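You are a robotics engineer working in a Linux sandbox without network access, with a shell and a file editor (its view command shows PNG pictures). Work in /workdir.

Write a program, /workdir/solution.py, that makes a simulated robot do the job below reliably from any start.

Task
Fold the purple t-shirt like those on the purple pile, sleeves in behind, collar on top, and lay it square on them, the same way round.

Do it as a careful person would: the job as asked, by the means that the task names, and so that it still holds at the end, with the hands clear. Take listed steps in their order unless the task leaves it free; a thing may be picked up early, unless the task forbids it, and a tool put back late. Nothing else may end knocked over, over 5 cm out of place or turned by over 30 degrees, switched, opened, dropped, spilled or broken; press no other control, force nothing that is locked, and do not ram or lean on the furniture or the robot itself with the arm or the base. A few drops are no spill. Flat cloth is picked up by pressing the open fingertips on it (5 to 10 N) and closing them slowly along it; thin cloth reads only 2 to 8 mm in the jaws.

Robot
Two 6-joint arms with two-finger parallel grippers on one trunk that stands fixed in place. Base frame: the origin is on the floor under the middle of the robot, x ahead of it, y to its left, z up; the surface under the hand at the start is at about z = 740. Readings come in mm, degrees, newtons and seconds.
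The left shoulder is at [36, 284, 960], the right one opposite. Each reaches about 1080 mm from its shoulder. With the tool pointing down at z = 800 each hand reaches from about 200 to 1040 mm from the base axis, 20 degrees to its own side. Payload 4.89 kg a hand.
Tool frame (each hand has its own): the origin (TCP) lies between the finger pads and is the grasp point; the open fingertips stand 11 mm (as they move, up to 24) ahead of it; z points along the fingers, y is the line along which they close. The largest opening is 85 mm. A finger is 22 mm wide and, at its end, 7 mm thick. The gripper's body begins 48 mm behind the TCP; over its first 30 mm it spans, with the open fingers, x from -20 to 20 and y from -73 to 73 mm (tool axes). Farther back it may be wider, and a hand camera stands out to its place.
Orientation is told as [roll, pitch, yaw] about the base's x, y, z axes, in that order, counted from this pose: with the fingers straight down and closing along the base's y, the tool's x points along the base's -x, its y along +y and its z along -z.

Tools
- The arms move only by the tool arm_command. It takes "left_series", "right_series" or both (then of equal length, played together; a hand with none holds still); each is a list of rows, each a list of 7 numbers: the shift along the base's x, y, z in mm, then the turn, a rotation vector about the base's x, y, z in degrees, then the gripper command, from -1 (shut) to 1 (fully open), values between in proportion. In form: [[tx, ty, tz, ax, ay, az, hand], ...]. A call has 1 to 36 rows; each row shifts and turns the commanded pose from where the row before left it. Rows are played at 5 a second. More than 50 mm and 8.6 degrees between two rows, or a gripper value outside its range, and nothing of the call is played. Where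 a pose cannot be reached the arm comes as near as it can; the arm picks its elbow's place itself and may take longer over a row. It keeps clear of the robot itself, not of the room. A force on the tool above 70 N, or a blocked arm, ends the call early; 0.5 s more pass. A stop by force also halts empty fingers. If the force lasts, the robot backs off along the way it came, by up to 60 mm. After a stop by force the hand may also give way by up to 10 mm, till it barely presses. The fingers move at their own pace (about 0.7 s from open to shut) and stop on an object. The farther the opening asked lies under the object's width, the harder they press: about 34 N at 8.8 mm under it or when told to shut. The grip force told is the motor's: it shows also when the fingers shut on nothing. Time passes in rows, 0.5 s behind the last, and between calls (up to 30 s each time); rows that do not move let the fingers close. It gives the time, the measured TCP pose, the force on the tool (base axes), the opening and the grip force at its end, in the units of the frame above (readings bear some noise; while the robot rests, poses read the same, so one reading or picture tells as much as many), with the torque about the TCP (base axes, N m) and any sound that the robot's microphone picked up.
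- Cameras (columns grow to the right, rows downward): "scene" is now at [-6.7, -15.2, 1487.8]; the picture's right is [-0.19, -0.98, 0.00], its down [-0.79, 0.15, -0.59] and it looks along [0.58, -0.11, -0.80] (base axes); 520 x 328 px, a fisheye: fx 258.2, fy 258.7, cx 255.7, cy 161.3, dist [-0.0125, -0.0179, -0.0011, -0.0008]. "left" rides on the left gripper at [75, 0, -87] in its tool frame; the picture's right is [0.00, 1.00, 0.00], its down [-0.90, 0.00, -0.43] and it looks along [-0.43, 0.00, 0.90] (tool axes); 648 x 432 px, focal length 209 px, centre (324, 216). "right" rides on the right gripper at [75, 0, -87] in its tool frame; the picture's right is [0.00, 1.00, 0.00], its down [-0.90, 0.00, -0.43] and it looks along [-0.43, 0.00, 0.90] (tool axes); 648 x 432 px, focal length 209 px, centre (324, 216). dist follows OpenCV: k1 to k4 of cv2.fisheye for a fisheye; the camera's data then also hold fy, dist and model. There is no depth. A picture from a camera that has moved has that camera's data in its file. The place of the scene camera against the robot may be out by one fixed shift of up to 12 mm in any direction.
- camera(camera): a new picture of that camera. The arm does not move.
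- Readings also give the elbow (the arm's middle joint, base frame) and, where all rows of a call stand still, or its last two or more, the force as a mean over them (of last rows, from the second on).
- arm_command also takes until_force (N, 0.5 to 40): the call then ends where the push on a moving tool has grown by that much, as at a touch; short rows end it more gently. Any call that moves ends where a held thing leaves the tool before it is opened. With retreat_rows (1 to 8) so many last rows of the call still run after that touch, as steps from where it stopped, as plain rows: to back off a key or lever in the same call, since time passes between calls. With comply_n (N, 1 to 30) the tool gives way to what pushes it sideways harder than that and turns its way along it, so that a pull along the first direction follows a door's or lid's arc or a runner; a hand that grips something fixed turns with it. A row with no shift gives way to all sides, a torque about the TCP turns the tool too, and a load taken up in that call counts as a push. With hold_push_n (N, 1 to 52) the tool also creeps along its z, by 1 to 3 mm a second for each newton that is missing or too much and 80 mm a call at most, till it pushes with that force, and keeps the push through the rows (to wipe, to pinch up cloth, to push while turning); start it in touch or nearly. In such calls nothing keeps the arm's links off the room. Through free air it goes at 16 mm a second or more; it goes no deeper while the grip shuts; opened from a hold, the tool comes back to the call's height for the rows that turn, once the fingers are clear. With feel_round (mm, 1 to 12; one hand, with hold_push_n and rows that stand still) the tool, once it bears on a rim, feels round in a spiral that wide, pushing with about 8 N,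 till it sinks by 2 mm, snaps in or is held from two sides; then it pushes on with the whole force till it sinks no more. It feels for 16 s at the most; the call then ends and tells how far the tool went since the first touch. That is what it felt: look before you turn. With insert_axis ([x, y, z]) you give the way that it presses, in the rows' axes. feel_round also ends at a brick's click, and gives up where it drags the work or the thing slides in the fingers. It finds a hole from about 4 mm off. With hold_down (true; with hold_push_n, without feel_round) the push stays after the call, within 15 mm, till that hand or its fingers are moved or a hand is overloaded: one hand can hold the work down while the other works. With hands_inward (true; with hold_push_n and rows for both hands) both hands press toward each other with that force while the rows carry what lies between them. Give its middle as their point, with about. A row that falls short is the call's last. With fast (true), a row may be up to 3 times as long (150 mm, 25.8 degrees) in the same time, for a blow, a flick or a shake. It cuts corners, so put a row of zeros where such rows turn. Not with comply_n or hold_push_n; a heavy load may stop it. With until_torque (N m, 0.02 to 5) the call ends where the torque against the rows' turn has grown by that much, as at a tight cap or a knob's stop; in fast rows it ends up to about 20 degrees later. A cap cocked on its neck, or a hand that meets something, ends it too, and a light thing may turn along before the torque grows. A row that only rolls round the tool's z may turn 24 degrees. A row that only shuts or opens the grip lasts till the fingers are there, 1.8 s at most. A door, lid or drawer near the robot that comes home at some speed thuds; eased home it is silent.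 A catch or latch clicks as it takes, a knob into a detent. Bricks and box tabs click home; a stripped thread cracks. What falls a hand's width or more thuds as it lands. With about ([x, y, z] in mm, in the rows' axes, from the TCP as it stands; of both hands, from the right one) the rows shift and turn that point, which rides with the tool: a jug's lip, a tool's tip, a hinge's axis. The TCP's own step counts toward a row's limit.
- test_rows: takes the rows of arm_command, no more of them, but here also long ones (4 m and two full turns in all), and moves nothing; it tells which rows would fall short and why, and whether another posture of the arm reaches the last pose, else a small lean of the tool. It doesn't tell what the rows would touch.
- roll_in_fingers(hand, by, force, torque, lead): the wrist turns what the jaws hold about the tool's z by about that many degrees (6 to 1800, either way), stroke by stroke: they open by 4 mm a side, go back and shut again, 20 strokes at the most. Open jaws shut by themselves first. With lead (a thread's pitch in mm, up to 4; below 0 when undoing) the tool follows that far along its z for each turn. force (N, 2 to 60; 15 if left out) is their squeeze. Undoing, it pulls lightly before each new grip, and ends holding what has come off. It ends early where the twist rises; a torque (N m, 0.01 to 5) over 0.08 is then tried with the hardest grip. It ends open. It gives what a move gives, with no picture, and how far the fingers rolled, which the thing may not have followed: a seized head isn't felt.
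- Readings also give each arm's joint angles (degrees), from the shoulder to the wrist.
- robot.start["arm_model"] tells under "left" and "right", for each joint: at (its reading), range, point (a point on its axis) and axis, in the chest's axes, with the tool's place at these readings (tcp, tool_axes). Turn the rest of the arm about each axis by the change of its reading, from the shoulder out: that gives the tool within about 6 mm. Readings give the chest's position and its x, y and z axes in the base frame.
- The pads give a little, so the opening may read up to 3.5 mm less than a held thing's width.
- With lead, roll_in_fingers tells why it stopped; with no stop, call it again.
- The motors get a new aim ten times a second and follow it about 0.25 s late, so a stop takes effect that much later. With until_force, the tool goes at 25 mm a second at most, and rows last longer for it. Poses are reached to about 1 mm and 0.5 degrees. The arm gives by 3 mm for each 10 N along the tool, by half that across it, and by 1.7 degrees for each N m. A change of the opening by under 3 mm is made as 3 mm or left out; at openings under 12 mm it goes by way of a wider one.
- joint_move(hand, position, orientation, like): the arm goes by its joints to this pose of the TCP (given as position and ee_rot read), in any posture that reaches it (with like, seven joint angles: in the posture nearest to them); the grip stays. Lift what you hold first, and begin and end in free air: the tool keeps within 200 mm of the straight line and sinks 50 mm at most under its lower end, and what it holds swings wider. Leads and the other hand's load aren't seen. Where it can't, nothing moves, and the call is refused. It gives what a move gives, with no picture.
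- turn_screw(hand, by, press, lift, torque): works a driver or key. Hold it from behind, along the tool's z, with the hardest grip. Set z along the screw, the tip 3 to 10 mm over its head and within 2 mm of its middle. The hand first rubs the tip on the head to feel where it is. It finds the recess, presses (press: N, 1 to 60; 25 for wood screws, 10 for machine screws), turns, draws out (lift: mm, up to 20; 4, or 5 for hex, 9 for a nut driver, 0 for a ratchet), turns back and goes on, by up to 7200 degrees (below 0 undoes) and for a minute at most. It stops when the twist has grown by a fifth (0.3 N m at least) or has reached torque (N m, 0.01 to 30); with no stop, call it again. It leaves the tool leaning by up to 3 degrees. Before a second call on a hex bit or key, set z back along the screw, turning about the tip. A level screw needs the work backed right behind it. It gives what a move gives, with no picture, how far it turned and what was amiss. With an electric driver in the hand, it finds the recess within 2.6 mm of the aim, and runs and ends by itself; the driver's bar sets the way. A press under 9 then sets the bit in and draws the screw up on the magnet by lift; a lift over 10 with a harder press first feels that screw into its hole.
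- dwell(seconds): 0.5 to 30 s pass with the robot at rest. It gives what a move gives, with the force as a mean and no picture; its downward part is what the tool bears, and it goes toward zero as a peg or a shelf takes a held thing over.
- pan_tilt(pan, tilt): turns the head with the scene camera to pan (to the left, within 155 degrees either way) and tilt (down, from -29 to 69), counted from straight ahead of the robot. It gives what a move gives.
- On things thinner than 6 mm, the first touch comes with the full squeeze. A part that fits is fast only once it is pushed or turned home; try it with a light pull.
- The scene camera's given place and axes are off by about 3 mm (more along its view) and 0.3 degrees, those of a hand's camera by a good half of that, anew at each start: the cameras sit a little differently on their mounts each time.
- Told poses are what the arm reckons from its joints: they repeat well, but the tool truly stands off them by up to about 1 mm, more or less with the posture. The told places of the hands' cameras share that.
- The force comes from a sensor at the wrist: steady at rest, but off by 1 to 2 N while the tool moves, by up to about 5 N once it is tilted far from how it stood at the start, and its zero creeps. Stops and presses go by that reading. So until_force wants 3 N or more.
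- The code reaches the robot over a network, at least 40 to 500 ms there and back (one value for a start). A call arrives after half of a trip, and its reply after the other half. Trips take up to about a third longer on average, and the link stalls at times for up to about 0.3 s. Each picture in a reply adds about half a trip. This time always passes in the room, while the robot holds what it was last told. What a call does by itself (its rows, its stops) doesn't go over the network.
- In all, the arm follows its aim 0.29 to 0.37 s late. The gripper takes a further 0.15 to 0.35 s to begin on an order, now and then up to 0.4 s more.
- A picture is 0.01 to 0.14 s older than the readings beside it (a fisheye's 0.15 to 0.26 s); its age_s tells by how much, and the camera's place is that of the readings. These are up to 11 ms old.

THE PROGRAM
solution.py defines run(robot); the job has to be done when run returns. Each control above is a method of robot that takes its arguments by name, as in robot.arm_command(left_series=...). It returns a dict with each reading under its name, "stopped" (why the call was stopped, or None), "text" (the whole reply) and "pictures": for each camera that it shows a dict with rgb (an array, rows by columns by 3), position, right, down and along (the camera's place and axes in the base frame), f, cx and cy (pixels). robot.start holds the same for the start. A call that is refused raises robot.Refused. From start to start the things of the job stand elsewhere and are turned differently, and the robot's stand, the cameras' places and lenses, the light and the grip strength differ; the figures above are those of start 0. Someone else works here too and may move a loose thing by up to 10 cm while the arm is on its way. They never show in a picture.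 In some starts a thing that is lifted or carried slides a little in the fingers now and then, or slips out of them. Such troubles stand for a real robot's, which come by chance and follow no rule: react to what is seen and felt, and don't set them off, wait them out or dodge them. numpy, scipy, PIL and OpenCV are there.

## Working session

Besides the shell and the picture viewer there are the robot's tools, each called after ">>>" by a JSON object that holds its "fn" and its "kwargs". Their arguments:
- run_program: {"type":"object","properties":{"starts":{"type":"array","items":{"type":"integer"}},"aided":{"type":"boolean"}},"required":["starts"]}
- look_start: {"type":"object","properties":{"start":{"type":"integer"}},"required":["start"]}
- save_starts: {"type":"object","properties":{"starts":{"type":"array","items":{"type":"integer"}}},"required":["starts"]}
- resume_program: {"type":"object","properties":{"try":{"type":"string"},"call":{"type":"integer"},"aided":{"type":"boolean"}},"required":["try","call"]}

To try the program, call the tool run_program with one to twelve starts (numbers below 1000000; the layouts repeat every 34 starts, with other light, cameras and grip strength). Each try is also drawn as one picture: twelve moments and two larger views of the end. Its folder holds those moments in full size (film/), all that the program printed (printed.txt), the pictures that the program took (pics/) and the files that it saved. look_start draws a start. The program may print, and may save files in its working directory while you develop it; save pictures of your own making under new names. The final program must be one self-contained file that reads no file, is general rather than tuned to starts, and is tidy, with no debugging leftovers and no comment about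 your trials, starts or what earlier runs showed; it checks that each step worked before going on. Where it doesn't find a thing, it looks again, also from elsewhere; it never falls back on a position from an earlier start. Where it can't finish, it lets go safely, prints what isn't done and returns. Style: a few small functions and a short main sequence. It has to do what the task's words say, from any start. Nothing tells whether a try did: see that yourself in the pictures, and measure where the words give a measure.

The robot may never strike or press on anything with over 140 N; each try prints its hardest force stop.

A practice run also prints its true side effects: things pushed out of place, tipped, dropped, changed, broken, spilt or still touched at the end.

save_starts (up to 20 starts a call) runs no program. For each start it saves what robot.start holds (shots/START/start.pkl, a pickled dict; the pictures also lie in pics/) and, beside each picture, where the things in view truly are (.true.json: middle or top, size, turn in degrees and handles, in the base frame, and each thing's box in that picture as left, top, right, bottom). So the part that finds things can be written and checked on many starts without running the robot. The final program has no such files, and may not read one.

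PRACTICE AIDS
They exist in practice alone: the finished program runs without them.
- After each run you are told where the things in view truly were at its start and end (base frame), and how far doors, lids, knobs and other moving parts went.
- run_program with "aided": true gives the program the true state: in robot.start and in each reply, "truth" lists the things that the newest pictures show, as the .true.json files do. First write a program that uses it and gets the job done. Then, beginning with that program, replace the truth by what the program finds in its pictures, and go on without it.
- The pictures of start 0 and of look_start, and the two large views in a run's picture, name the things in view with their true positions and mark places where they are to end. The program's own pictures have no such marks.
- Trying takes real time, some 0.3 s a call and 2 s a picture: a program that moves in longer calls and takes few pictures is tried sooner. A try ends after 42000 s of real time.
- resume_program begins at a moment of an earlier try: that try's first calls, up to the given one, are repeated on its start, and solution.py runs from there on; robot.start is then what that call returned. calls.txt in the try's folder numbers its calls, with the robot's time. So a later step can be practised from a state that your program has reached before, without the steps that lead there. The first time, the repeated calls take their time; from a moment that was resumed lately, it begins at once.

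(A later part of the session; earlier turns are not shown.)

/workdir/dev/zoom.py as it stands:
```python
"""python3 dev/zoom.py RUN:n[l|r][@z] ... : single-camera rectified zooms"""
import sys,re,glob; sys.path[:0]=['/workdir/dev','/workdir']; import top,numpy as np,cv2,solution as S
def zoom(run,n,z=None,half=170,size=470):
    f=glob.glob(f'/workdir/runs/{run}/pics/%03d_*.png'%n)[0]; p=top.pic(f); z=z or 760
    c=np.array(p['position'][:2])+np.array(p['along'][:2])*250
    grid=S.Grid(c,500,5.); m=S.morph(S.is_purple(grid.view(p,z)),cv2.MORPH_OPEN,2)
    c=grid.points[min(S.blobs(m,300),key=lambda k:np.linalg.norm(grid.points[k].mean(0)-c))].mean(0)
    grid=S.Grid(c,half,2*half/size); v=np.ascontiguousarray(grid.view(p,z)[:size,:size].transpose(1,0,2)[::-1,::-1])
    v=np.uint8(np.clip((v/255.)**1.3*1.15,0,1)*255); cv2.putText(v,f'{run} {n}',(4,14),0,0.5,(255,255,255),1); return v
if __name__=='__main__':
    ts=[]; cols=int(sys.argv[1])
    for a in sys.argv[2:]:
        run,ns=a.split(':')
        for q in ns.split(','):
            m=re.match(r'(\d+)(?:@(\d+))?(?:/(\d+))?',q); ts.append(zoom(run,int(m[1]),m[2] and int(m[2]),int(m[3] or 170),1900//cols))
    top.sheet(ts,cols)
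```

View /tmp/m.png

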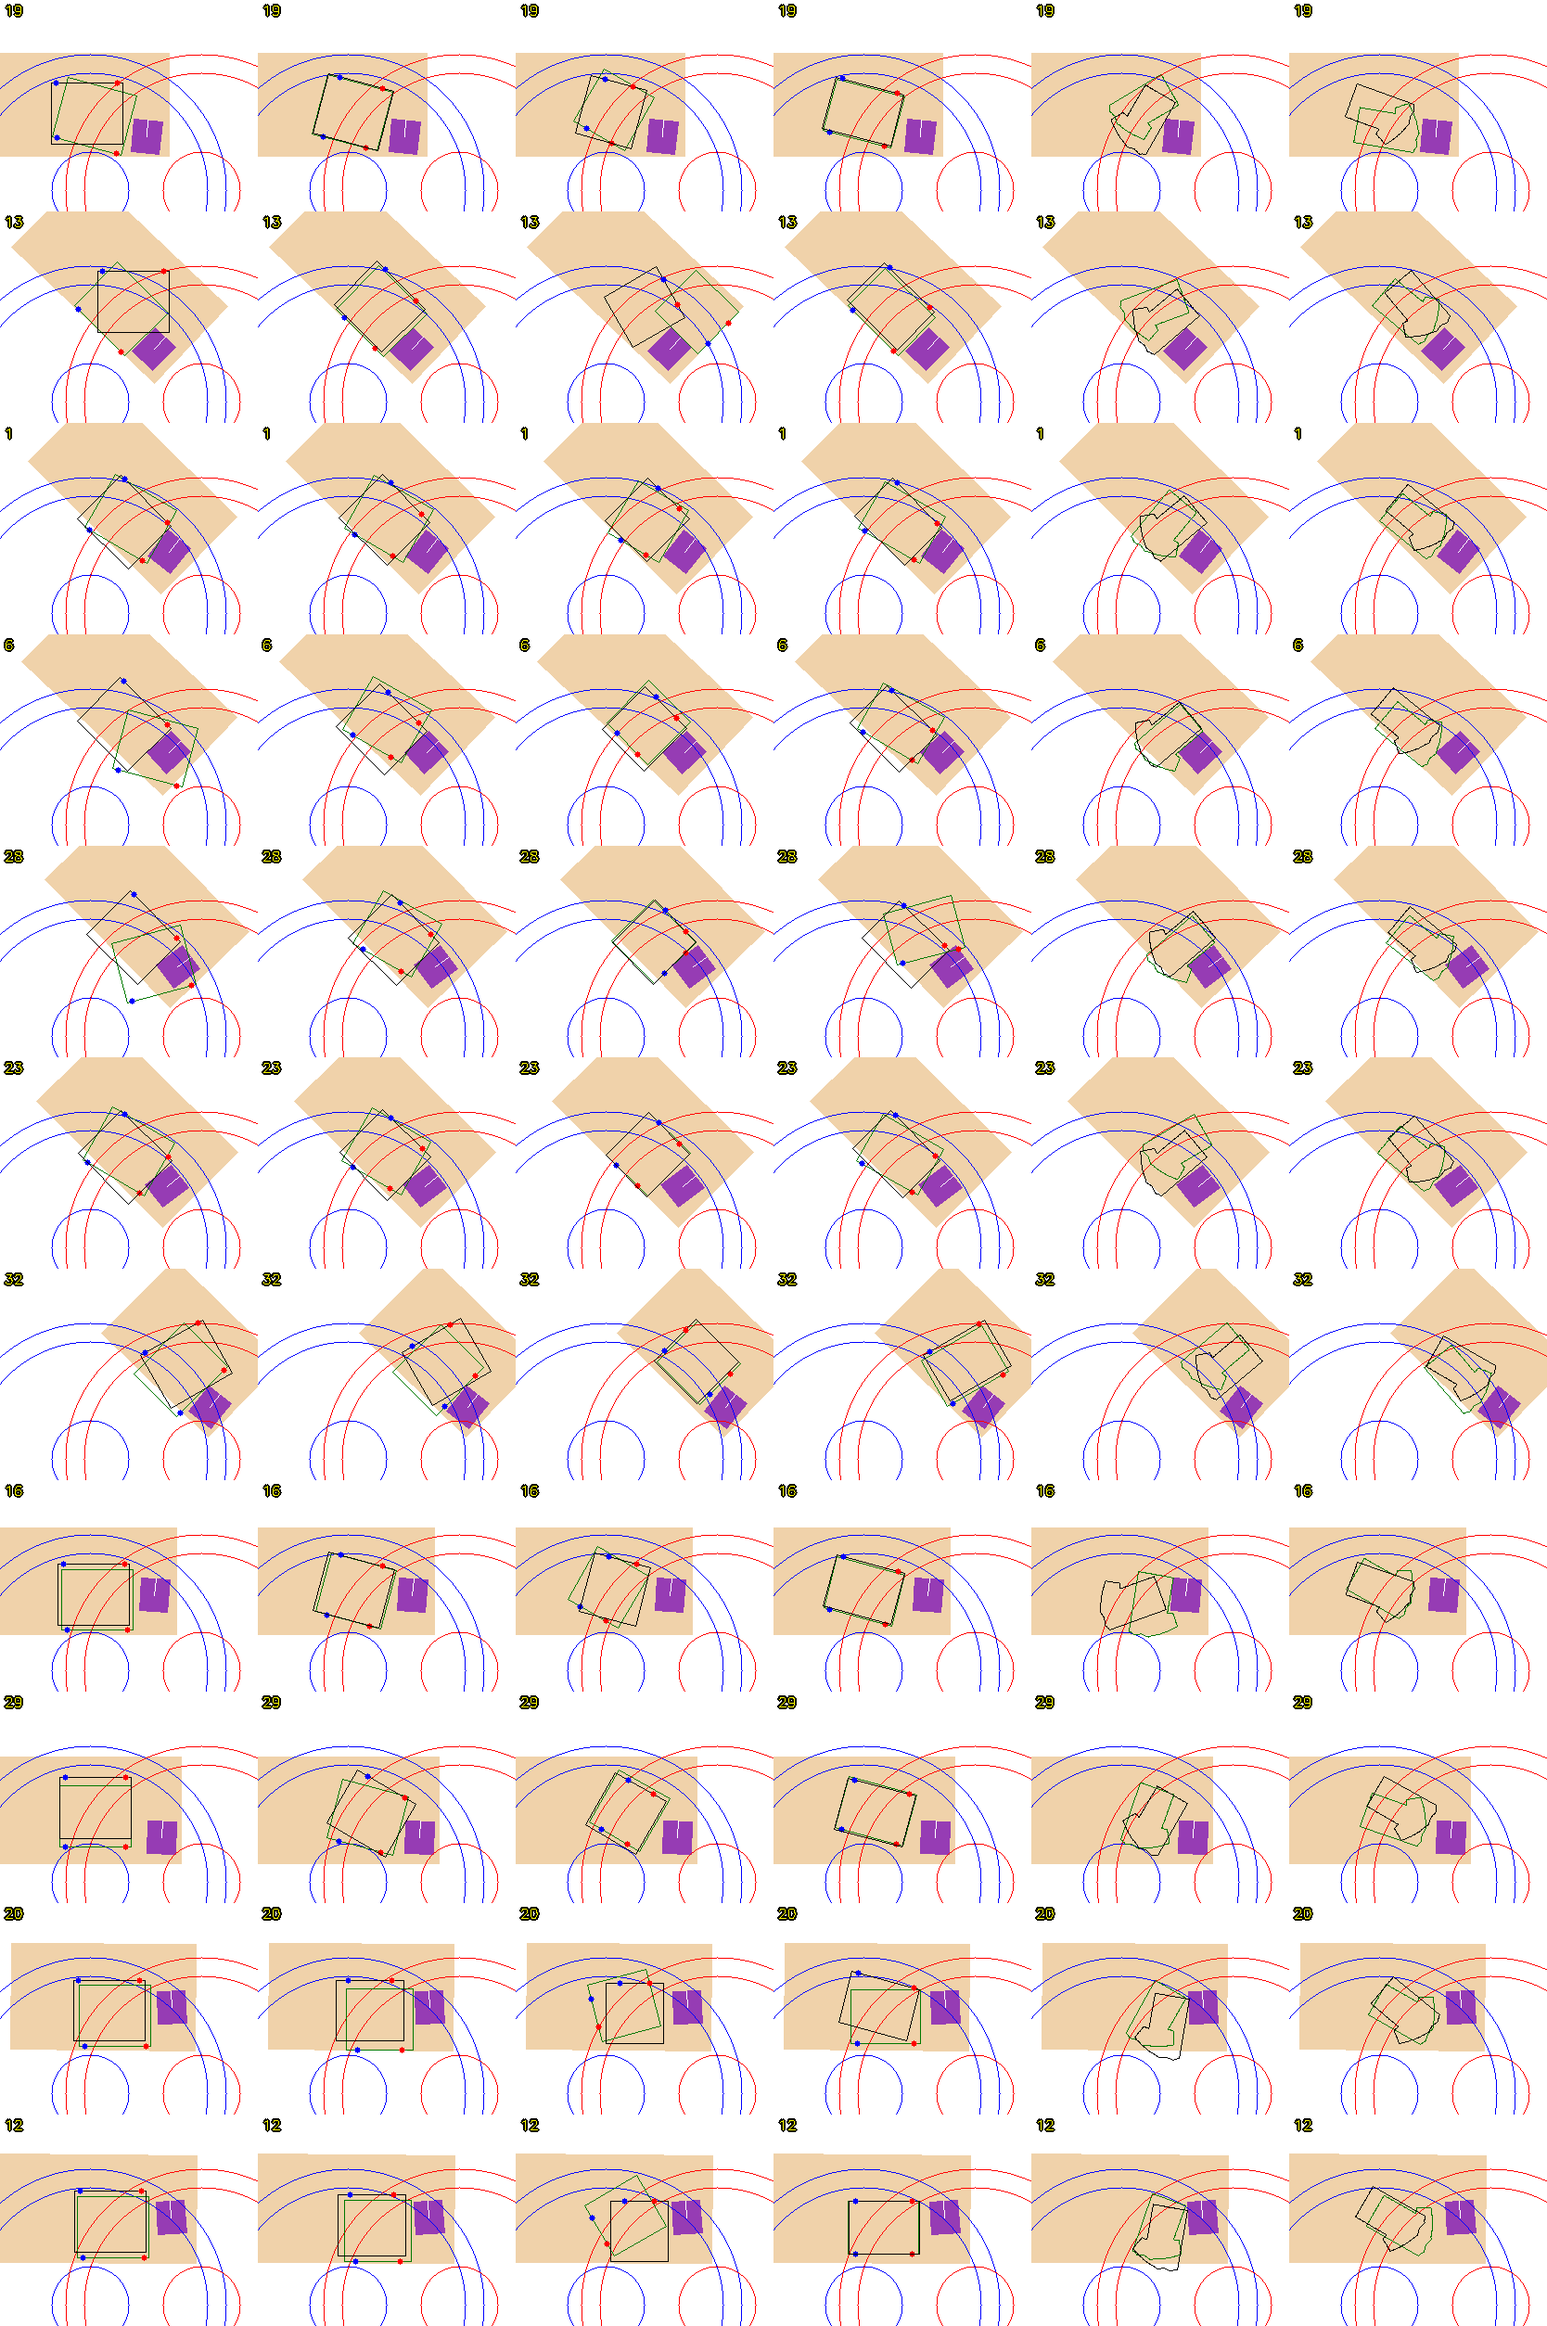

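```bash
cd /workdir; python3 dev/seq.py '018_*' '021_*' '022_*'; cat dev/seq.py; grep -h 'second:' runs/02[23]_*/log.txt | cut -c1-150
```

```text
018 171  A8! A11 A11! A11 S4 H6! A11 A9! H7 S4! H6 A12! A10  | 420.5/5146
018 173  A8 H7 A12 S3 [123 x:tsinfs] P H7 [1234 OK]  | 453.5/5139
018 176  A8 H8 x:apmtc] D5 D5 [1234 OK]  | 238.9/3485
018 181  A8 H7 D4 [1 x:tosdnlf] S2 D4 [1234 OK]  | 292.8/3986
018 187  A8 H8 A11 H6 [123 x:tsinfs] P D9 [1234 OK]  | 416.8/5138
018 191  A8 H7 [123 x:tsinfs] P H6 [1234 OK]  | 339.7/4584
018 193  A8 H7! A12 A10! A11 S3! D6! D4 D3! D3 A10! S4 H7!  | 450.2/5156
018 202  A8 H6 [1234 OK]  | 189.1/2865
021 205  A11 H8 S5 H3 [1234 OK] OK]  | 315.6/3601
021 208  A8 H8 S4 S3 [123 x:tsinfs] P D4 [1 x:tfsinfs]  | 347.8/5041
021 211  A9 H8 D8 D5 [1234 OK] OK]  | 265.3/3740
021 217  A8 H8 D8 [1 x:tosdnlf] S2 D4 S2 H3 S1 D3 [1 x:tosdnlf] D4  | 445.8/5448
021 218  A9 H5 A11 H4 [1 x:tosdnlf] S1 D5 S2 [123 x:tsinfs] P  | 388.3/5371
021 223  A8 H9 S4 D4 D3 S3 [1 x:tosdnlf] H5 A13 S5 H8  | 388.7/5348
021 232  A8 A11! A11! S3 D4 [123 x:tsinfs] P x:tcs] A8  | 397.2/5308
021 236  A9 H12 S2 [123 x:tsinfs] P x:tcs] A10 S2 D4 [1234 bad] bad]  | 519.8/6486
022 240  A9 H8 x:tcsoahws] A8 x:thwsotwttc] S3 [1 x:tosdnlf] D5 D5 [123 x:tsinfs] P  | 360.6/5104
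022 241  A9 H5 [12 x:tsanfs] A9 [1234 OK]  | 371.4/4507
022 242  A8 H7 D9 [1234 OK] P [1234 OK]  | 393.8/5441
022 243  A8 H5 S4 [12 x:tsanfs] A9 D5 [1234 OK]  | 359.5/5017
022 244  A8 H7 D9 [1234 OK]  | 291.8/3811
022 245  A9 H5 D5 [1234 OK] P P  | 317.2/5041
022 246  A8 S4 [1 x:tosdnlf] D5 D5 S4 [1234 OK]  | 311.3/4560
022 247  A8 H4 [1234 OK] P P P  | 297.5/5169
022 248  A8 H4 S5 H3 D4 [1234 OK]  | 293.6/4644
022 249  A8 H6 S4 [1 x:tcsoahws] D4 D4 D4 D5 [1234 OK]  | 360.0/5119
"""python3 dev/seq.py RUNGLOB...: one line per run: hangs (S shoulders, D side, H hem, A any, P apart) with doubts, and fold outcomes"""
import sys,glob,re
N={'455':'S','400':'D','490':'H','510':'A'}
for g in sys.argv[1:]:
  for f in sorted(glob.glob(f'/workdir/runs/{g}/log.txt')):
    s=''; t=''
    for l in open(f):
        m=re.search(r' t=([\d.]+) real=(\d+)',l)
        if m: t=m[1]+'/'+m[2]
        if not l.startswith('=='): continue
        w=l.split()
        if w[1]=='holds':
            m=re.search(r'\(([\d.]+), (\d+)\)',l); s+=' '+(N[m[2]]+'%.0f'%float(m[1]) if m else 'one')
        elif w[1]=='lay': s+='' if w[-2]==w[-3] else '!'
        elif w[1]=='apart': s+=' P'
        elif w[1]=='plan': s+=' [1'
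        elif w[1]=='grips': s+='2'
        elif w[1]=='slide': s+='3'
        elif w[1]=='op4': s+='4'
        elif w[1]=='TRIAL': s+='t'
        elif w[1]=='END': s+=' OK]' if l.strip().endswith('[]') else ' bad]'
        elif w[1]=='TROUBLE': s+=' x:'+''.join(x[0] for x in w[2:])+']'
        elif w[1]=='missed': s+='m'
    print(f[14:-8].replace('_start',' '),s,' |',t)
== second: nape [426. 108.] 0.91 seam 208 hem -6 tip [371. 226.] creases 0.257
== second: nape [459.  89.] 0.87 seam 247 hem -1 tip [356. 253.] creases 0.072
== second: nape [450. 111.] 0.96 seam 238 hem -17 tip [ 343. -266.] creases 0.028
== second: nape [457.  99.] 0.89 seam 223 hem -17 tip [355. 256.] creases 0.004
== second: nape [463. 104.] 0.93 seam 241 hem -11 tip [343. 259.] creases 0.015
== second: nape [441. 112.] 0.96 seam 247 hem -20 tip [ 369. -254.] creases 0.115
== second: nape [449. 106.] 0.91 seam 238 hem -7 tip [358. 250.] creases 0.099
== second: nape [463.  99.] 0.91 seam 228 hem -11 tip [344. 254.] creases 0.05
== second: nape [460.  92.] 0.89 seam 206 hem -9 tip [340. 265.] creases 0.005
== second: nape [462. 100.] 0.93 seam 230 hem -5 tip [351. 260.] creases 0.012
== second: nape [424. 119.] 0.76 seam 246 hem -10 tip [368. 215.] creases 0.245
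== second: nape [458.  98.] 0.89 seam 246 hem -8 tip [357. 242.] creases 0.056
== second: nape [452. 110.] 0.91 seam 247 hem -5 tip [359. 255.] creases 0.028
== second: nape [447.  90.] 0.89 seam 241 hem -14 tip [349. 256.] creases 0.042
== second: nape [447.  88.] 0.87 seam 242 hem -8 tip [338. 253.] creases 0.124
== second: nape [462.  87.] 0.89 seam 246 hem -3 tip [358. 263.] creases 0.026
== second: nape [431. 115.] 0.8 seam 207 hem -13 tip [ 346. -237.] creases 0.158
== second: nape [463.  92.] 0.93 seam 248 hem -4 tip [358. 264.] creases 0.008
== second: nape [456. 103.] 0.89 seam 226 hem -6 tip [361. 252.] creases 0.037
== second: nape [442.  95.] 0.91 seam 227 hem -19 tip [ 360. -262.] creases 0.018
== second: nape [457. 102.] 0.91 seam 246 hem -7 tip [366. 257.] creases 0.004
== second: nape [452.  89.] 0.87 seam 213 hem -11 tip [345. 257.] creases 0.116
== second: nape [455.  93.] 0.89 seam 234 hem -8 tip [349. 261.] creases 0.013
== second: nape [457.  92.] 0.89 seam 224 hem -8 tip [362. 256.] creases 0.128
== second: nape [459. 101.] 0.93 seam 247 hem -7 tip [ 351. -262.] creases 0.013
== second: nape [457.  95.] 0.91 seam 235 hem -1 tip [358. 264.] creases 0.018
== second: nape [438. 103.] 0.91 seam 236 hem -10 tip [361. 261.] creases 0.065
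== second: nape [462.  84.] 0.89 seam 237 hem -9 tip [354. 263.] creases 0.013
== second: nape [456.  91.] 0.89 seam 229 hem -15 tip [354. 269.] creases 0.001
== second: nape [456. 105.] 0.96 seam 239 hem -15 tip [348. 261.] creases 0.0
== second: nape [461.  80.] 0.85 seam 244 hem 4 tip [ 349. -250.] creases 0.25
== second: nape [428. 102.] 0.93 seam 235 hem -15 tip [ 374. -224.] creases 0.176
== second: nape [462.  93.] 0.89 seam 238 hem -6 tip [355. 250.] creases 0.083
== second: nape [456. 112.] 0.74 seam 236 hem 2 tip [ 351. -250.] creases 0.115
== second: nape [455. 101.] 0.89 seam 248 hem -2 tip [351. 243.] creases 0.048
```

```bash
cd /workdir; cat dev/op4.py; cat dev/fin.py; cat dev/onpile.py; rm -f /tmp/m.png; python3 dev/op4.py '023_*' 2>&1 | tail -50
```

```text
"""python3 dev/op4.py RUNGLOB...: nape-to-fold length before and after each op4, by variant"""
import sys,glob; sys.path[:0]=['/workdir/dev','/workdir']
from op3 import *
def state(l,h):
    C,N,t=truth(l); F=S.Box(np.zeros(2),h); c=np.sort(F.own(np.array(t['corners']))[:,0]); f=c[:2].mean()
    return F.own(N)[0]-f, c[2:].mean()-f, F.own(C[:2])[:,0]-f, t['top_z']
for g in sys.argv[1:]:
 for f in sorted(glob.glob(f'/workdir/runs/{g}/log.txt')):
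    L=open(f).read().split('\n')
    for i,l in enumerate(L):
        if not l.startswith('== op4 reads'): continue
        k=min(x for x in (nxt(L,i,'== END',80),nxt(L,i,'== packet',80),len(L)-1) if x); j=next(x for x in range(i,0,-1) if L[x].startswith('== packet')); B=box(L[j])
        tr=[x for x in L[j:i] if x.startswith('== TRIAL')]; tag=tr[0].split("-8,")[1].strip(' }').replace("'",'') if tr else 'real'
        h=B.heading if tr else box(last(L,i,'== pile')).heading; e=eval(last(L,i,'== corners')[11:],{'array':np.array}); H,o,Z=hands(last(L,i,'#'))
        a=state(last(L,j,'     T'),B.heading); b=state(last(L,k,'     T'),h); m=next(x for x in range(i,k) if L[x].startswith('#') and hands(L[x])[1] and min(hands(L[x])[1])>20); Z2=hands(L[m])[2]
        print(f[14:-8].replace('_start',' '),'%-20s'%tag,'inset %2.0f'%(B.length/2-np.mean([v[0] for v in e.values()])),'nape %3.0f > %3.0f (%+3.0f)'%(a[0],b[0],b[0]-a[0]),'corners %3.0f > %3.0f'%(a[1],b[1]),'hem %3.0f %3.0f > %3.0f %3.0f'%(*a[2],*b[2]),'top %2.0f > %2.0f'%(a[3]-740,b[3]-(740 if tr else 781)),'lean',[round(np.degrees(np.arcsin(z[:2]@S.along(h)))) for z in Z2])
"""python3 dev/fin.py RUNGLOB...: true box of the shirt at each END in the true pile frame"""
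import sys,glob,os,re; sys.path[:0]=['/workdir/dev','/workdir']
import numpy as np,solution as S,onpile
np.set_printoptions(suppress=True,precision=0,linewidth=200)
for g in sys.argv[1:]:
  for d in sorted(glob.glob('/workdir/runs/'+g)):
    r=os.path.basename(d); B=iter(onpile.piles(r)); T=None
    for l in open(d+'/log.txt'):
        if l.startswith('     T'): T=l
        if l.startswith('== END') and T:
            b=next(B); t=eval(T[T.index('{'):]); c=b.own(np.array(t['corners'])); pts=[list(map(float,p.split())) for p in T[7:T.index('{')].replace('N','|').split('|')]
            box=S.box_round(np.array(t['corners'])[:,:2])
            print(r[4:],'a',np.array([c[:,0].min(),c[:,0].max()]),'b',np.array([c[:,1].min(),c[:,1].max()]),'size %.0f x %.0f'%(box.length,box.width),'turn %.0f'%S.wrap(box.heading-b.heading,90),'top',t.get('top_z',0)-781,'hem/tips/neck',' '.join(str(np.append(b.own(np.array(p)),p[2]-781)) for p in pts))
"""bare pile and final views in the TRUE pile frame, truth box drawn: python3 dev/onpile.py RUNGLOB..."""
import sys,glob,os,re; sys.path[:0]=['/workdir/dev','/workdir']
import top,ends,numpy as np,cv2,solution as S
def view(f,box,z,size=390,half=165):
    p=top.pic(f); t=np.linspace(half,-half,size); own=np.stack(np.meshgrid(t,t,indexing='ij'),-1)
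    P=np.dstack([box.place(own),np.full((size,size),z)]).astype(np.float32); v=cv2.remap(p['rgb'],S.project(p,P),None,cv2.INTER_CUBIC)
    q=lambda a,b:(int((half-b)*size/2/half),int((half-a)*size/2/half))
    cv2.rectangle(v,q(122,107.5),q(-122,-107.5),(0,255,0),1); return v
def piles(r):
    P=None; out=[]
    for l in open(f'/workdir/runs/{r}/log.txt'):
        if l.startswith('     P') and '[(' in l: P=eval(l[7:])
        m=re.match(r'== pile.*array\(\[\s*([-\d.]+)\s*,\s*([-\d.]+)\s*\]\), heading=([-\d.]+)',l)
        if m: seen=S.Box(np.array([float(m[1]),float(m[2])]),float(m[3]))
        if l.startswith('== END'): out.append(S.Box(np.array(P[0][0][:2]),P[0][1]) if P and np.linalg.norm(seen.centre-P[0][0][:2])<20 else seen)
    return out
if __name__=='__main__':
  ts=[]
  for g in sys.argv[1:]:
    for d in sorted(glob.glob('/workdir/runs/'+g)):
        r=os.path.basename(d); M=ends.marks(r,('== pile','== END')); B=iter(piles(r))
        for i,(t,a,b) in enumerate(M):
            if t!='END': continue
            box=next(B); F=lambda n:glob.glob(f'{d}/pics/%03d_*.png'%n)[0]
            row=[view(F(M[i-1][2]),box,777),view(F(a),box,792),view(F(b),box,792)]
            cv2.putText(row[0],r,(4,14),0,0.5,(255,255,255),1); ts+=row
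  top.sheet(ts,3 if len(ts)<13 else 6)
023 250 tilt4: -12           inset 20 nape 226 > 215 (-11) corners 214 > 206 hem 201 201 > 181 174 top 43 > 41 lean [12, 12]
023 250 tilt4: 8, skew4: 25  inset 20 nape 215 > 222 ( +7) corners 206 > 222 hem 180 176 > 186 179 top 41 > 42 lean [-8, -8]
023 250 real                 inset 13 nape 222 > 198 (-24) corners 223 > 217 hem 187 176 > 190 196 top 42 > 40 lean [0, 0]
023 251 real                 inset 13 nape 226 > 210 (-16) corners 213 > 205 hem 202 199 > 196 165 top 46 > 46 lean [0, 0]
023 252 tilt4: 0             inset 20 nape 220 > 219 ( -1) corners 211 > 213 hem 212 190 > 191 185 top 44 > 41 lean [0, 0]
023 252 tilt4: -12           inset 20 nape 219 > 219 ( +0) corners 213 > 211 hem 190 187 > 195 181 top 41 > 39 lean [12, 12]
023 252 real                 inset 13 nape 219 > 186 (-33) corners 211 > 212 hem 194 184 > 194 174 top 39 > 41 lean [18, 0]
023 253 tilt4: 8, skew4: 25  inset 20 nape 220 > 225 ( +5) corners 210 > 212 hem 206 186 > 205 186 top 41 > 38 lean [-8, -8]
023 254 tilt4: 8, skew4: 25  inset 20 nape 222 > 192 (-30) corners 203 > 204 hem 202 207 > 180 196 top 52 > 39 lean [-8, 0]
023 254 tilt4: 0             inset 20 nape 191 > 177 (-14) corners 204 > 201 hem 177 201 > 163 182 top 39 > 47 lean [0, 0]
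023 254 real                 inset 13 nape 233 > 186 (-46) corners 217 > 202 hem 208 197 > 183 165 top 44 > 54 lean [0, 0]
023 255 tilt4: 0             inset 20 nape 218 > 199 (-19) corners 217 > 215 hem 192 198 > 178 199 top 35 > 35 lean [0, 0]
023 255 tilt4: -12           inset 20 nape 200 > 226 (+26) corners 215 > 217 hem 179 196 > 185 183 top 35 > 32 lean [13, 12]
023 255 real                 inset 13 nape 226 > 207 (-19) corners 218 > 210 hem 183 190 > 185 192 top 32 > 32 lean [0, 0]
023 256 tilt4: -12           inset 20 nape 220 > 196 (-23) corners 211 > 207 hem 209 190 > 192 185 top 42 > 41 lean [12, 12]
023 256 tilt4: 8, skew4: 25  inset 20 nape 197 > 209 (+12) corners 207 > 196 hem 196 183 > 183 175 top 41 > 42 lean [-8, -8]
023 256 real                 inset  7 nape 214 > 215 ( +1) corners 200 > 215 hem 212 203 > 213 203 top 40 > 36 lean [0, 0]
023 258 tilt4: 0             inset 20 nape 220 > 215 ( -5) corners 209 > 197 hem 199 201 > 193 184 top 42 > 37 lean [0, 0]
023 258 tilt4: -12           inset 20 nape 215 > 216 ( +2) corners 197 > 200 hem 193 185 > 192 186 top 37 > 38 lean [12, 12]
023 258 real                 inset  7 nape 216 > 214 ( -3) corners 200 > 203 hem 192 186 > 197 185 top 38 > 38 lean [0, 0]
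023 259 tilt4: -12           inset 20 nape 220 > 213 ( -7) corners 212 > 203 hem 187 205 > 176 200 top 40 > 37 lean [12, 12]
023 259 tilt4: 8, skew4: 25  inset 20 nape 213 > 225 (+12) corners 203 > 205 hem 177 199 > 182 198 top 37 > 38 lean [-8, -7]
023 259 real                 inset  8 nape 225 > 193 (-33) corners 205 > 213 hem 181 200 > 180 198 top 38 > 39 lean [0, 0]
023 259 real                 inset  9 nape 219 > 202 (-17) corners 215 > 207 hem 202 214 > 189 186 top 43 > 39 lean [0, 0]
023 260 tilt4: 8, skew4: 25  inset 20 nape 218 > 224 ( +7) corners 194 > 209 hem 209 199 > 205 200 top 53 > 34 lean [-8, -8]
023 260 real                 inset 13 nape 224 > 219 ( -6) corners 209 > 198 hem 205 200 > 195 206 top 34 > 38 lean [0, 0]
023 261 tilt4: 0             inset 20 nape 139 > 132 ( -7) corners 205 > 185 hem 200 190 > 187 123 top 62 > 68 lean [0, 7]
```

View /workdir/start0/pics/000_scene.png

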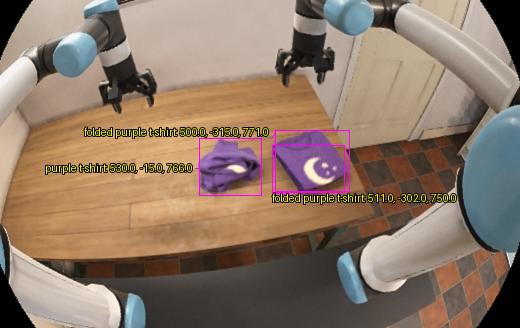

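```bash
cd /workdir; cat dev/marks.py dev/ends.py dev/top.py | head -120; rm -f /tmp/m.png; python3 dev/marks.py 6 packet,END 023_start250 023_start253 023_start256 023_start259 023_start260 023_start254
```

```text
"""python3 dev/marks.py COLS TAG[,TAG] RUNGLOB... : zoomed views at every log mark (crease, strip, packet, END, LOOK)"""
import sys,glob,os; sys.path[:0]=['/workdir/dev','/workdir']
import zoom,top,ends,numpy as np
cols=int(sys.argv[1]); tags=sys.argv[2].split(','); ts=[]
P={'crease':(0,745,300),'strip':(0,748,270),'packet':(1,760,170),'END':(1,795,170),'LOOK':(0,745,320),'pile':(1,775,170)}
for g in sys.argv[3:]:
    for d in sorted(glob.glob('/workdir/runs/'+g)):
        r=os.path.basename(d)
        for t,a,b in ends.marks(r,tuple('== '+t for t in tags)):
            i,z,half=P[t]; ts.append(zoom.zoom(r,(a,b)[i],z,half,1560//cols))
top.sheet(ts,cols)
"""python3 dev/ends.py BATCH starts : strip, packet, and both views on the pile"""
import sys,glob,os,re; sys.path[:0]=['/workdir/dev','/workdir']
import zoom,top,numpy as np
def marks(r,tags=('== strip','== packet','== END')):
    files={h:[int(os.path.basename(f)[:3]) for f in sorted(glob.glob(f'/workdir/runs/{r}/pics/*_{h}.png'))][1:] for h in('left','right')}
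    k={'left':-1,'right':-1}; out=[]
    for l in open(f'/workdir/runs/{r}/log.txt'):
        m=re.match(r'#(\d+) camera (left|right)',l)
        if m: k[m[2]]+=1
        if l.startswith(tags): out.append((l.split()[1],files['left'][k['left']],files['right'][k['right']]))
    return out
if __name__=='__main__':
    ts=[]
    for n in sys.argv[2:]:
        r='%s_start%s'%(sys.argv[1],n); M={t:(a,b) for t,a,b in marks(r)}
        for t,i,z,half in(('strip',0,748,270),('packet',1,760,170),('END',0,795,170),('END',1,795,170)):
            ts.append(zoom.zoom(r,M[t][i],z,half,475) if t in M else np.zeros((475,475,3),np.uint8))
    top.sheet(ts,4)
"""top views of a run: python3 dev/top.py RUN  -> /tmp/m.png (each hand-camera look, rectified)"""
import sys,glob,json,os,re,numpy as np,cv2
from PIL import Image
sys.path.insert(0,'/workdir'); import solution as S
def pic(f):
    d=json.load(open(f[:-4]+'.json')); d['rgb']=np.array(Image.open(f).convert('RGB')); return d
def tiles(run,half=300,step=1.5,last=None):
    fs=sorted(glob.glob(f'/workdir/runs/{run}/pics/*_left.png')); out=[]
    for f in fs[-last:] if last else fs:
        n=int(os.path.basename(f)[:3]); g=f.replace('%03d_left'%n,'%03d_right'%(n+1))
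        if not os.path.exists(g): continue
        ps=[pic(f),pic(g)]
        c=np.mean([p['position'][:2] for p in ps],0)
        grid=S.Grid(c,500,5.); m=S.morph(S.is_purple(grid.view(ps[0],750))&S.is_purple(grid.view(ps[1],750)),cv2.MORPH_OPEN,2)
        b=S.blobs(m,50)
        if b: c=grid.points[min(b,key=lambda k:np.linalg.norm(grid.points[k].mean(0)-c))].mean(0)
        grid=S.Grid(c,half,step); z=790 if f==fs[-1] and len(sys.argv)>3 else 748
        vs=[grid.view(p,z) for p in ps]; w=np.linalg.norm(grid.points-ps[0]['position'][:2],axis=-1)<np.linalg.norm(grid.points-ps[1]['position'][:2],axis=-1)
        v=np.where(w[...,None],vs[0],vs[1]); v=np.ascontiguousarray(v.transpose(1,0,2)[::-1,::-1])
        cv2.putText(v,f'{run} {n}',(4,14),0,0.45,(255,255,255),1); out.append(v)
    return out
def sheet(ts,cols):
    while len(ts)%cols: ts.append(np.zeros_like(ts[0]))
    Image.fromarray(np.vstack([np.hstack(ts[i:i+cols]) for i in range(0,len(ts),cols)])).save('/tmp/m.png')
if __name__=='__main__':
    sheet(tiles(sys.argv[1],step=1.2),3)
```

View /tmp/m.png

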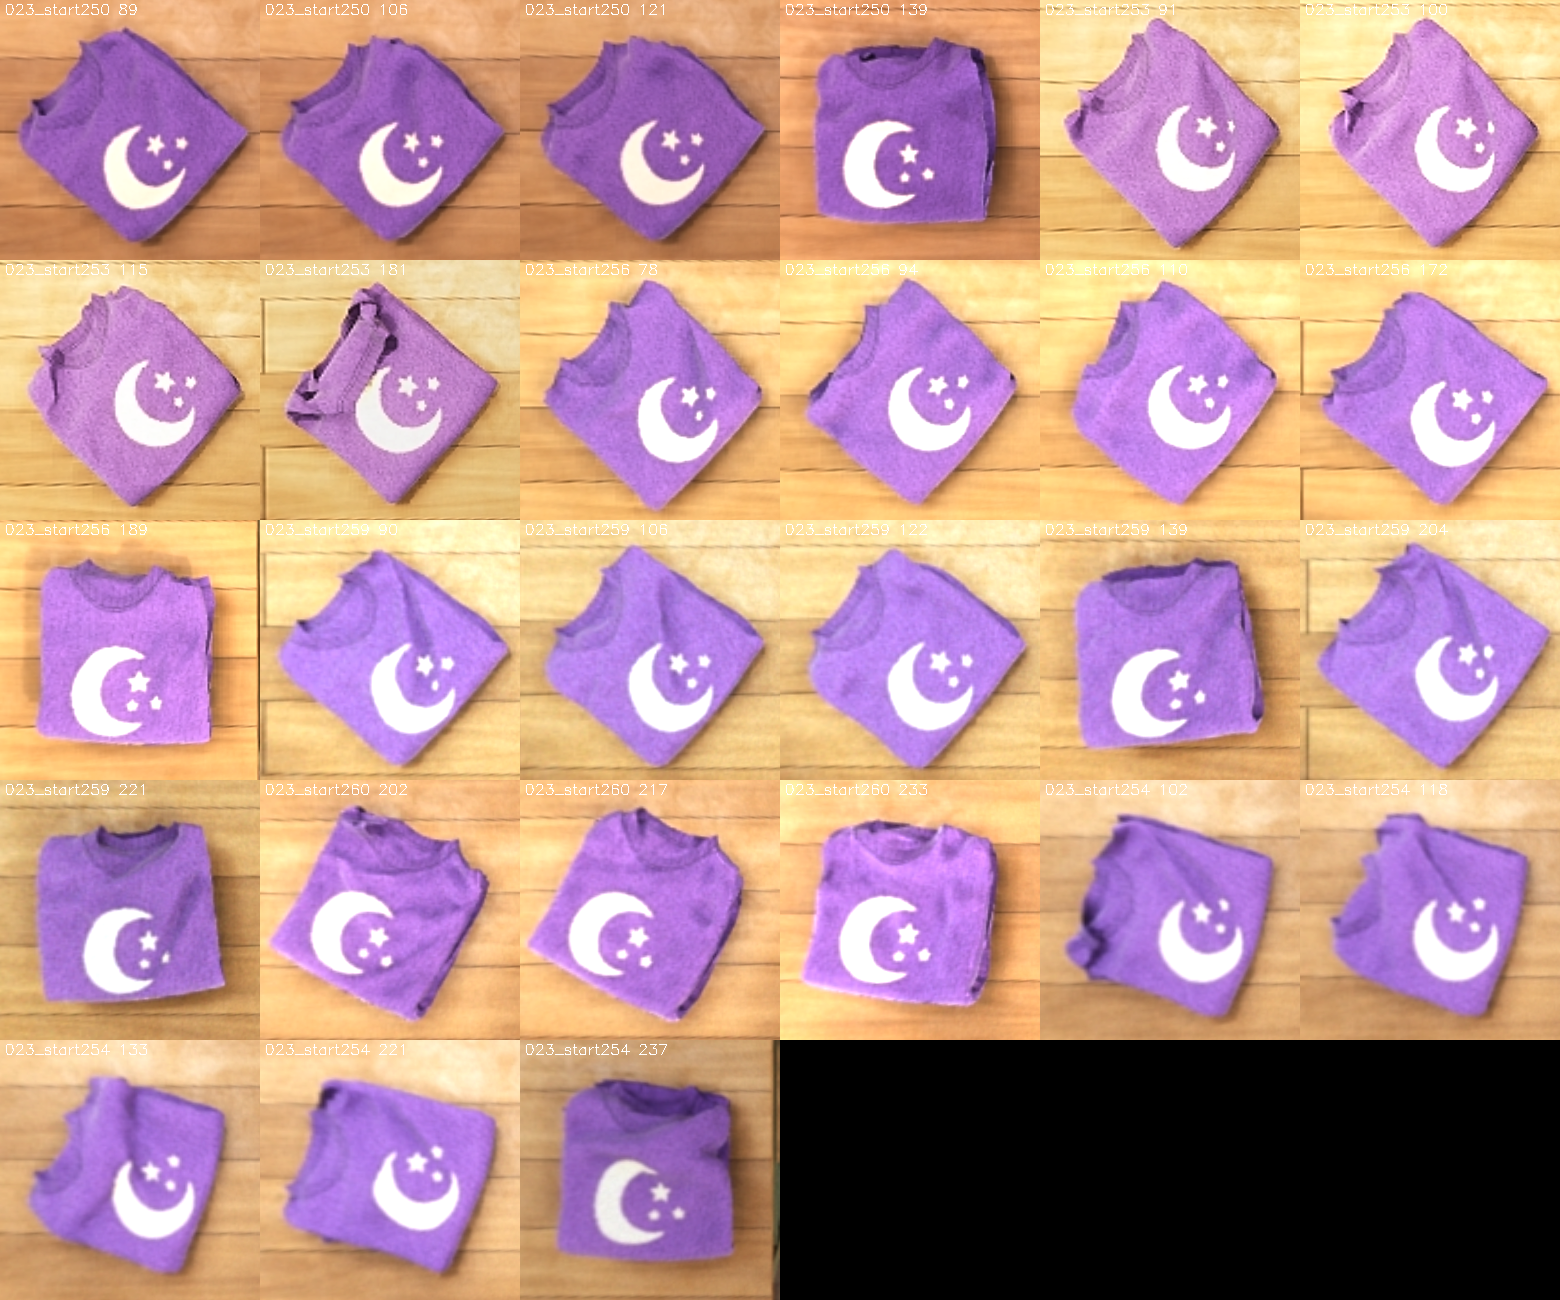

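```bash
cd /workdir; python3 dev/fin.py '018_*' '021_*' '022_*' '023_*' | cut -c1-220; cat shots/0/pics/*scene.true.json 2>/dev/null | head -80 | tr -d ' \n' | cut -c1-1800
```

```text
start173 a [-104.  116.] b [-103.  112.] size 215 x 210 turn -3 top 46.0 hem/tips/neck [84. 20. 19.] [ 94. -89.   9.] [-19. -13.  11.] [ 40. -46.  13.] [101. -14.   2.]
start176 a [-102.   77.] b [-111.   99.] size 208 x 179 turn -1 top 59.0 hem/tips/neck [81. 75.  8.] [ 54. -47.  20.] [42. 28. 19.] [-45.  30.   7.] [ 63. -19.   2.]
start181 a [-99. 129.] b [-105.  100.] size 226 x 205 turn -2 top 41.0 hem/tips/neck [91. 31.  7.] [106. -75.  11.] [27. 11. 12.] [ 34. -56.  16.] [129. -16. -12.]
start187 a [-101.   97.] b [-121.  101.] size 225 x 192 turn -1 top 51.0 hem/tips/neck [91. 78.  7.] [ 68. -48.   8.] [ 34. -61.  22.] [-11.  75.  10.] [74.  5.  3.]
start191 a [-104.  101.] b [-100.  116.] size 209 x 200 turn -2 top 41.0 hem/tips/neck [80. 22.  4.] [ 95. -90.  14.] [-22. -59.   5.] [ 20. -38.  35.] [114. -10.   2.]
start202 a [-112.   95.] b [-100.  115.] size 217 x 189 turn -5 top 60.0 hem/tips/neck [82. 80. 10.] [60. -8.  8.] [-39.  35.  23.] [-5. 91. 21.] [88.  4.  2.]
start205 a [-117.   98.] b [-103.  114.] size 217 x 215 turn 1 top 34.0 hem/tips/neck [106.  39.   2.] [ 86. -89.  27.] [ 1. 66. 10.] [  2. -39.  11.] [99. 26. 11.]
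start205 a [-117.   98.] b [-107.  117.] size 224 x 215 turn 1 top 34.0 hem/tips/neck [109.  39.   1.] [ 88. -92.  12.] [ 1. 66. 10.] [  2. -39.  11.] [99. 26. 10.]
start211 a [-115.  100.] b [-103.  118.] size 221 x 203 turn -7 top 45.0 hem/tips/neck [102.  66.   6.] [ 73. -49.  16.] [26. 40. 11.] [-13. -27.   6.] [ 84. -12.   2.]
start211 a [-116.  103.] b [-107.  118.] size 221 x 209 turn -7 top 36.0 hem/tips/neck [108.  65.   3.] [ 77. -51.  10.] [26. 40. 11.] [-13. -27.   6.] [ 85. -12.   3.]
start236 a [-117.  107.] b [-125.  133.] size 230 x 202 turn -9 top 50.0 hem/tips/neck [107. 104.  10.] [ 86. -61.   8.] [ 7. 38. 28.] [-14.  10.  13.] [99. 26.  2.]
start236 a [-117.  107.] b [-126.  132.] size 233 x 201 turn -8 top 46.0 hem/tips/neck [107. 105.   7.] [ 87. -61.   6.] [ 8. 39. 28.] [-14.  10.  13.] [100.  26.   2.]
start241 a [-112.  108.] b [-109.  108.] size 221 x 215 turn -1 top 32.0 hem/tips/neck [91. 46.  3.] [  79. -111.   -9.] [ 4. 24.  7.] [ 34. -41.  10.] [109.   6.   6.]
start242 a [-115.  110.] b [-111.  115.] size 217 x 216 turn -4 top 37.0 hem/tips/neck [105.  32.   5.] [  81. -103.   15.] [11.  9.  6.] [ 30. -43.  10.] [110. -17.   2.]
start242 a [-117.  108.] b [-111.  112.] size 224 x 208 turn -5 top 37.0 hem/tips/neck [86. 71.  4.] [ 91. -61.   5.] [16. 27. 13.] [  9. -36.   6.] [101.  -5.   2.]
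start243 a [-113.   91.] b [-102.  100.] size 204 x 202 turn 1 top 43.0 hem/tips/neck [76. 34. 13.] [ 79. -87.   2.] [ 3. 26. 10.] [ 22. -46.  18.] [ 62. -19.   2.]
start244 a [-110.  100.] b [-103.  118.] size 218 x 207 turn -1 top 37.0 hem/tips/neck [84. 40.  5.] [ 84. -90.  -5.] [-5. 35.  6.] [ 33. -44.  13.] [101.  -2.   2.]
start245 a [-100.  112.] b [-112.  114.] size 226 x 212 turn 0 top 47.0 hem/tips/neck [102.  41.  13.] [  82. -100.    2.] [24. 20.  5.] [ 32. -32.  32.] [76. -6.  2.]
start246 a [-115.  109.] b [-100.  117.] size 223 x 214 turn -1 top 36.0 hem/tips/neck [86. 34.  6.] [ 94. -95.  10.] [27. 12.  6.] [ 30. -32.  10.] [122. -20.   0.]
start247 a [-120.   93.] b [-101.  112.] size 213 x 212 turn -0 top 43.0 hem/tips/neck [63. 18.  5.] [ 62. -82.   2.] [15. 21.  5.] [ 11. -51.  22.] [ 58. -15.   2.]
start248 a [-112.   99.] b [-116.  117.] size 223 x 212 turn -3 top 39.0 hem/tips/neck [104.  48.   2.] [  93. -107.    5.] [ 9. 23.  5.] [ 11. -63.  15.] [105.  -8.   2.]
start249 a [-113.  101.] b [-100.  111.] size 203 x 198 turn -4 top 46.0 hem/tips/neck [54. 61.  2.] [ 79. -95.   2.] [-11.  -4.  12.] [ 20. -47.  11.] [108. -16.   7.]
start250 a [-123.  107.] b [-94. 110.] size 221 x 204 turn -4 top 40.0 hem/tips/neck [76. 14.  5.] [ 80. -72.   9.] [-3. 13.  8.] [ 22. -45.  18.] [84.  2.  2.]
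start251 a [-117.   99.] b [-91. 129.] size 219 x 212 turn -1 top 46.0 hem/tips/neck [82. 45.  9.] [ 45. -74.   9.] [13. -1.  5.] [-7. -1. 25.] [94. -5.  8.]
start252 a [-121.  114.] b [-97. 114.] size 214 x 213 turn -6 top 41.0 hem/tips/neck [87. 27.  2.] [ 67. -82.   8.] [34. 19. 10.] [ 16. -55.  19.] [79. 11.  4.]
start254 a [-112.  101.] b [-120.   96.] size 216 x 213 turn 2 top 54.0 hem/tips/neck [76. 31.  2.] [ 56. -81.  12.] [31.  5.  6.] [ -1. -47.  21.] [79. -5.  2.]
start255 a [-110.  107.] b [-106.  117.] size 223 x 211 turn -2 top 32.0 hem/tips/neck [81. 37.  8.] [ 84. -90.   7.] [16. 22.  6.] [ 27. -58.  12.] [102.  -2.   2.]
start256 a [-106.  117.] b [-110.  105.] size 215 x 213 turn -2 top 36.0 hem/tips/neck [113.  34.   3.] [ 99. -81.  11.] [16. 18.  9.] [ 29. -54.  15.] [113.  -2.   2.]
start258 a [-111.  104.] b [-110.  114.] size 224 x 207 turn -2 top 38.0 hem/tips/neck [91. 26. 13.] [ 76. -89.   7.] [38.  9.  6.] [ 22. -43.  14.] [107.  -4.   2.]
start259 a [-125.  102.] b [-104.  113.] size 213 x 210 turn -4 top 39.0 hem/tips/neck [63. 22.  8.] [ 78. -65.  13.] [12. 17.  7.] [ -9. -30.  10.] [75. -1.  2.]
start259 a [-110.  114.] b [-112.  118.] size 225 x 208 turn -4 top 39.0 hem/tips/neck [89. 22.  2.] [ 82. -91.   7.] [17.  6.  6.] [ 14. -28.  11.] [100. -21.   2.]
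start260 a [-109.  103.] b [-102.  118.] size 220 x 212 turn 0 top 38.0 hem/tips/neck [90. 30.  2.] [ 96. -92.   8.] [14. 11.  6.] [  9. -48.  10.] [113.   5.   3.]
{"time_s":0.0,"things":[{"name":"purplet-shirt","centre":[530.0,-15.0,766.0],"corners":[[432.0,22.0,750.0],[520.0,-133.0,760.0],[671.0,-9.0,746.0],[468.0,87.0,747.0]],"top_z":822.0,"own_corners":[[435.0,20.0,742.0],[568.0,-80.0,742.0],[583.0,-57.0,756.0],[497.0,57.0,741.0]],"lies_open":0.2,"neck":[645.0,-64.0,748.0],"box":[199,138,261,195]},{"name":"foldedpurplet-shirt","centre":[500.0,-315.0,771.0],"size":[215.0,244.0,21.0],"yaw":-76.0,"tilt":0,"foot_top_z":[761.0,781.0],"box":[275,130,349,191]},{"name":"foldedpurplet-shirt","centre":[511.0,-302.0,750.0],"size":[215.0,244.0,21.0],"yaw":-78.0,"tilt":0,"foot_top_z":[738.0,762.0],"box":[272,145,344,192]}]}
```

```bash
cd /workdir; rm -f /tmp/m.png; python3 dev/onpile.py '022_*' '021_start205' '021_start211'
```

```text
(no output)
```

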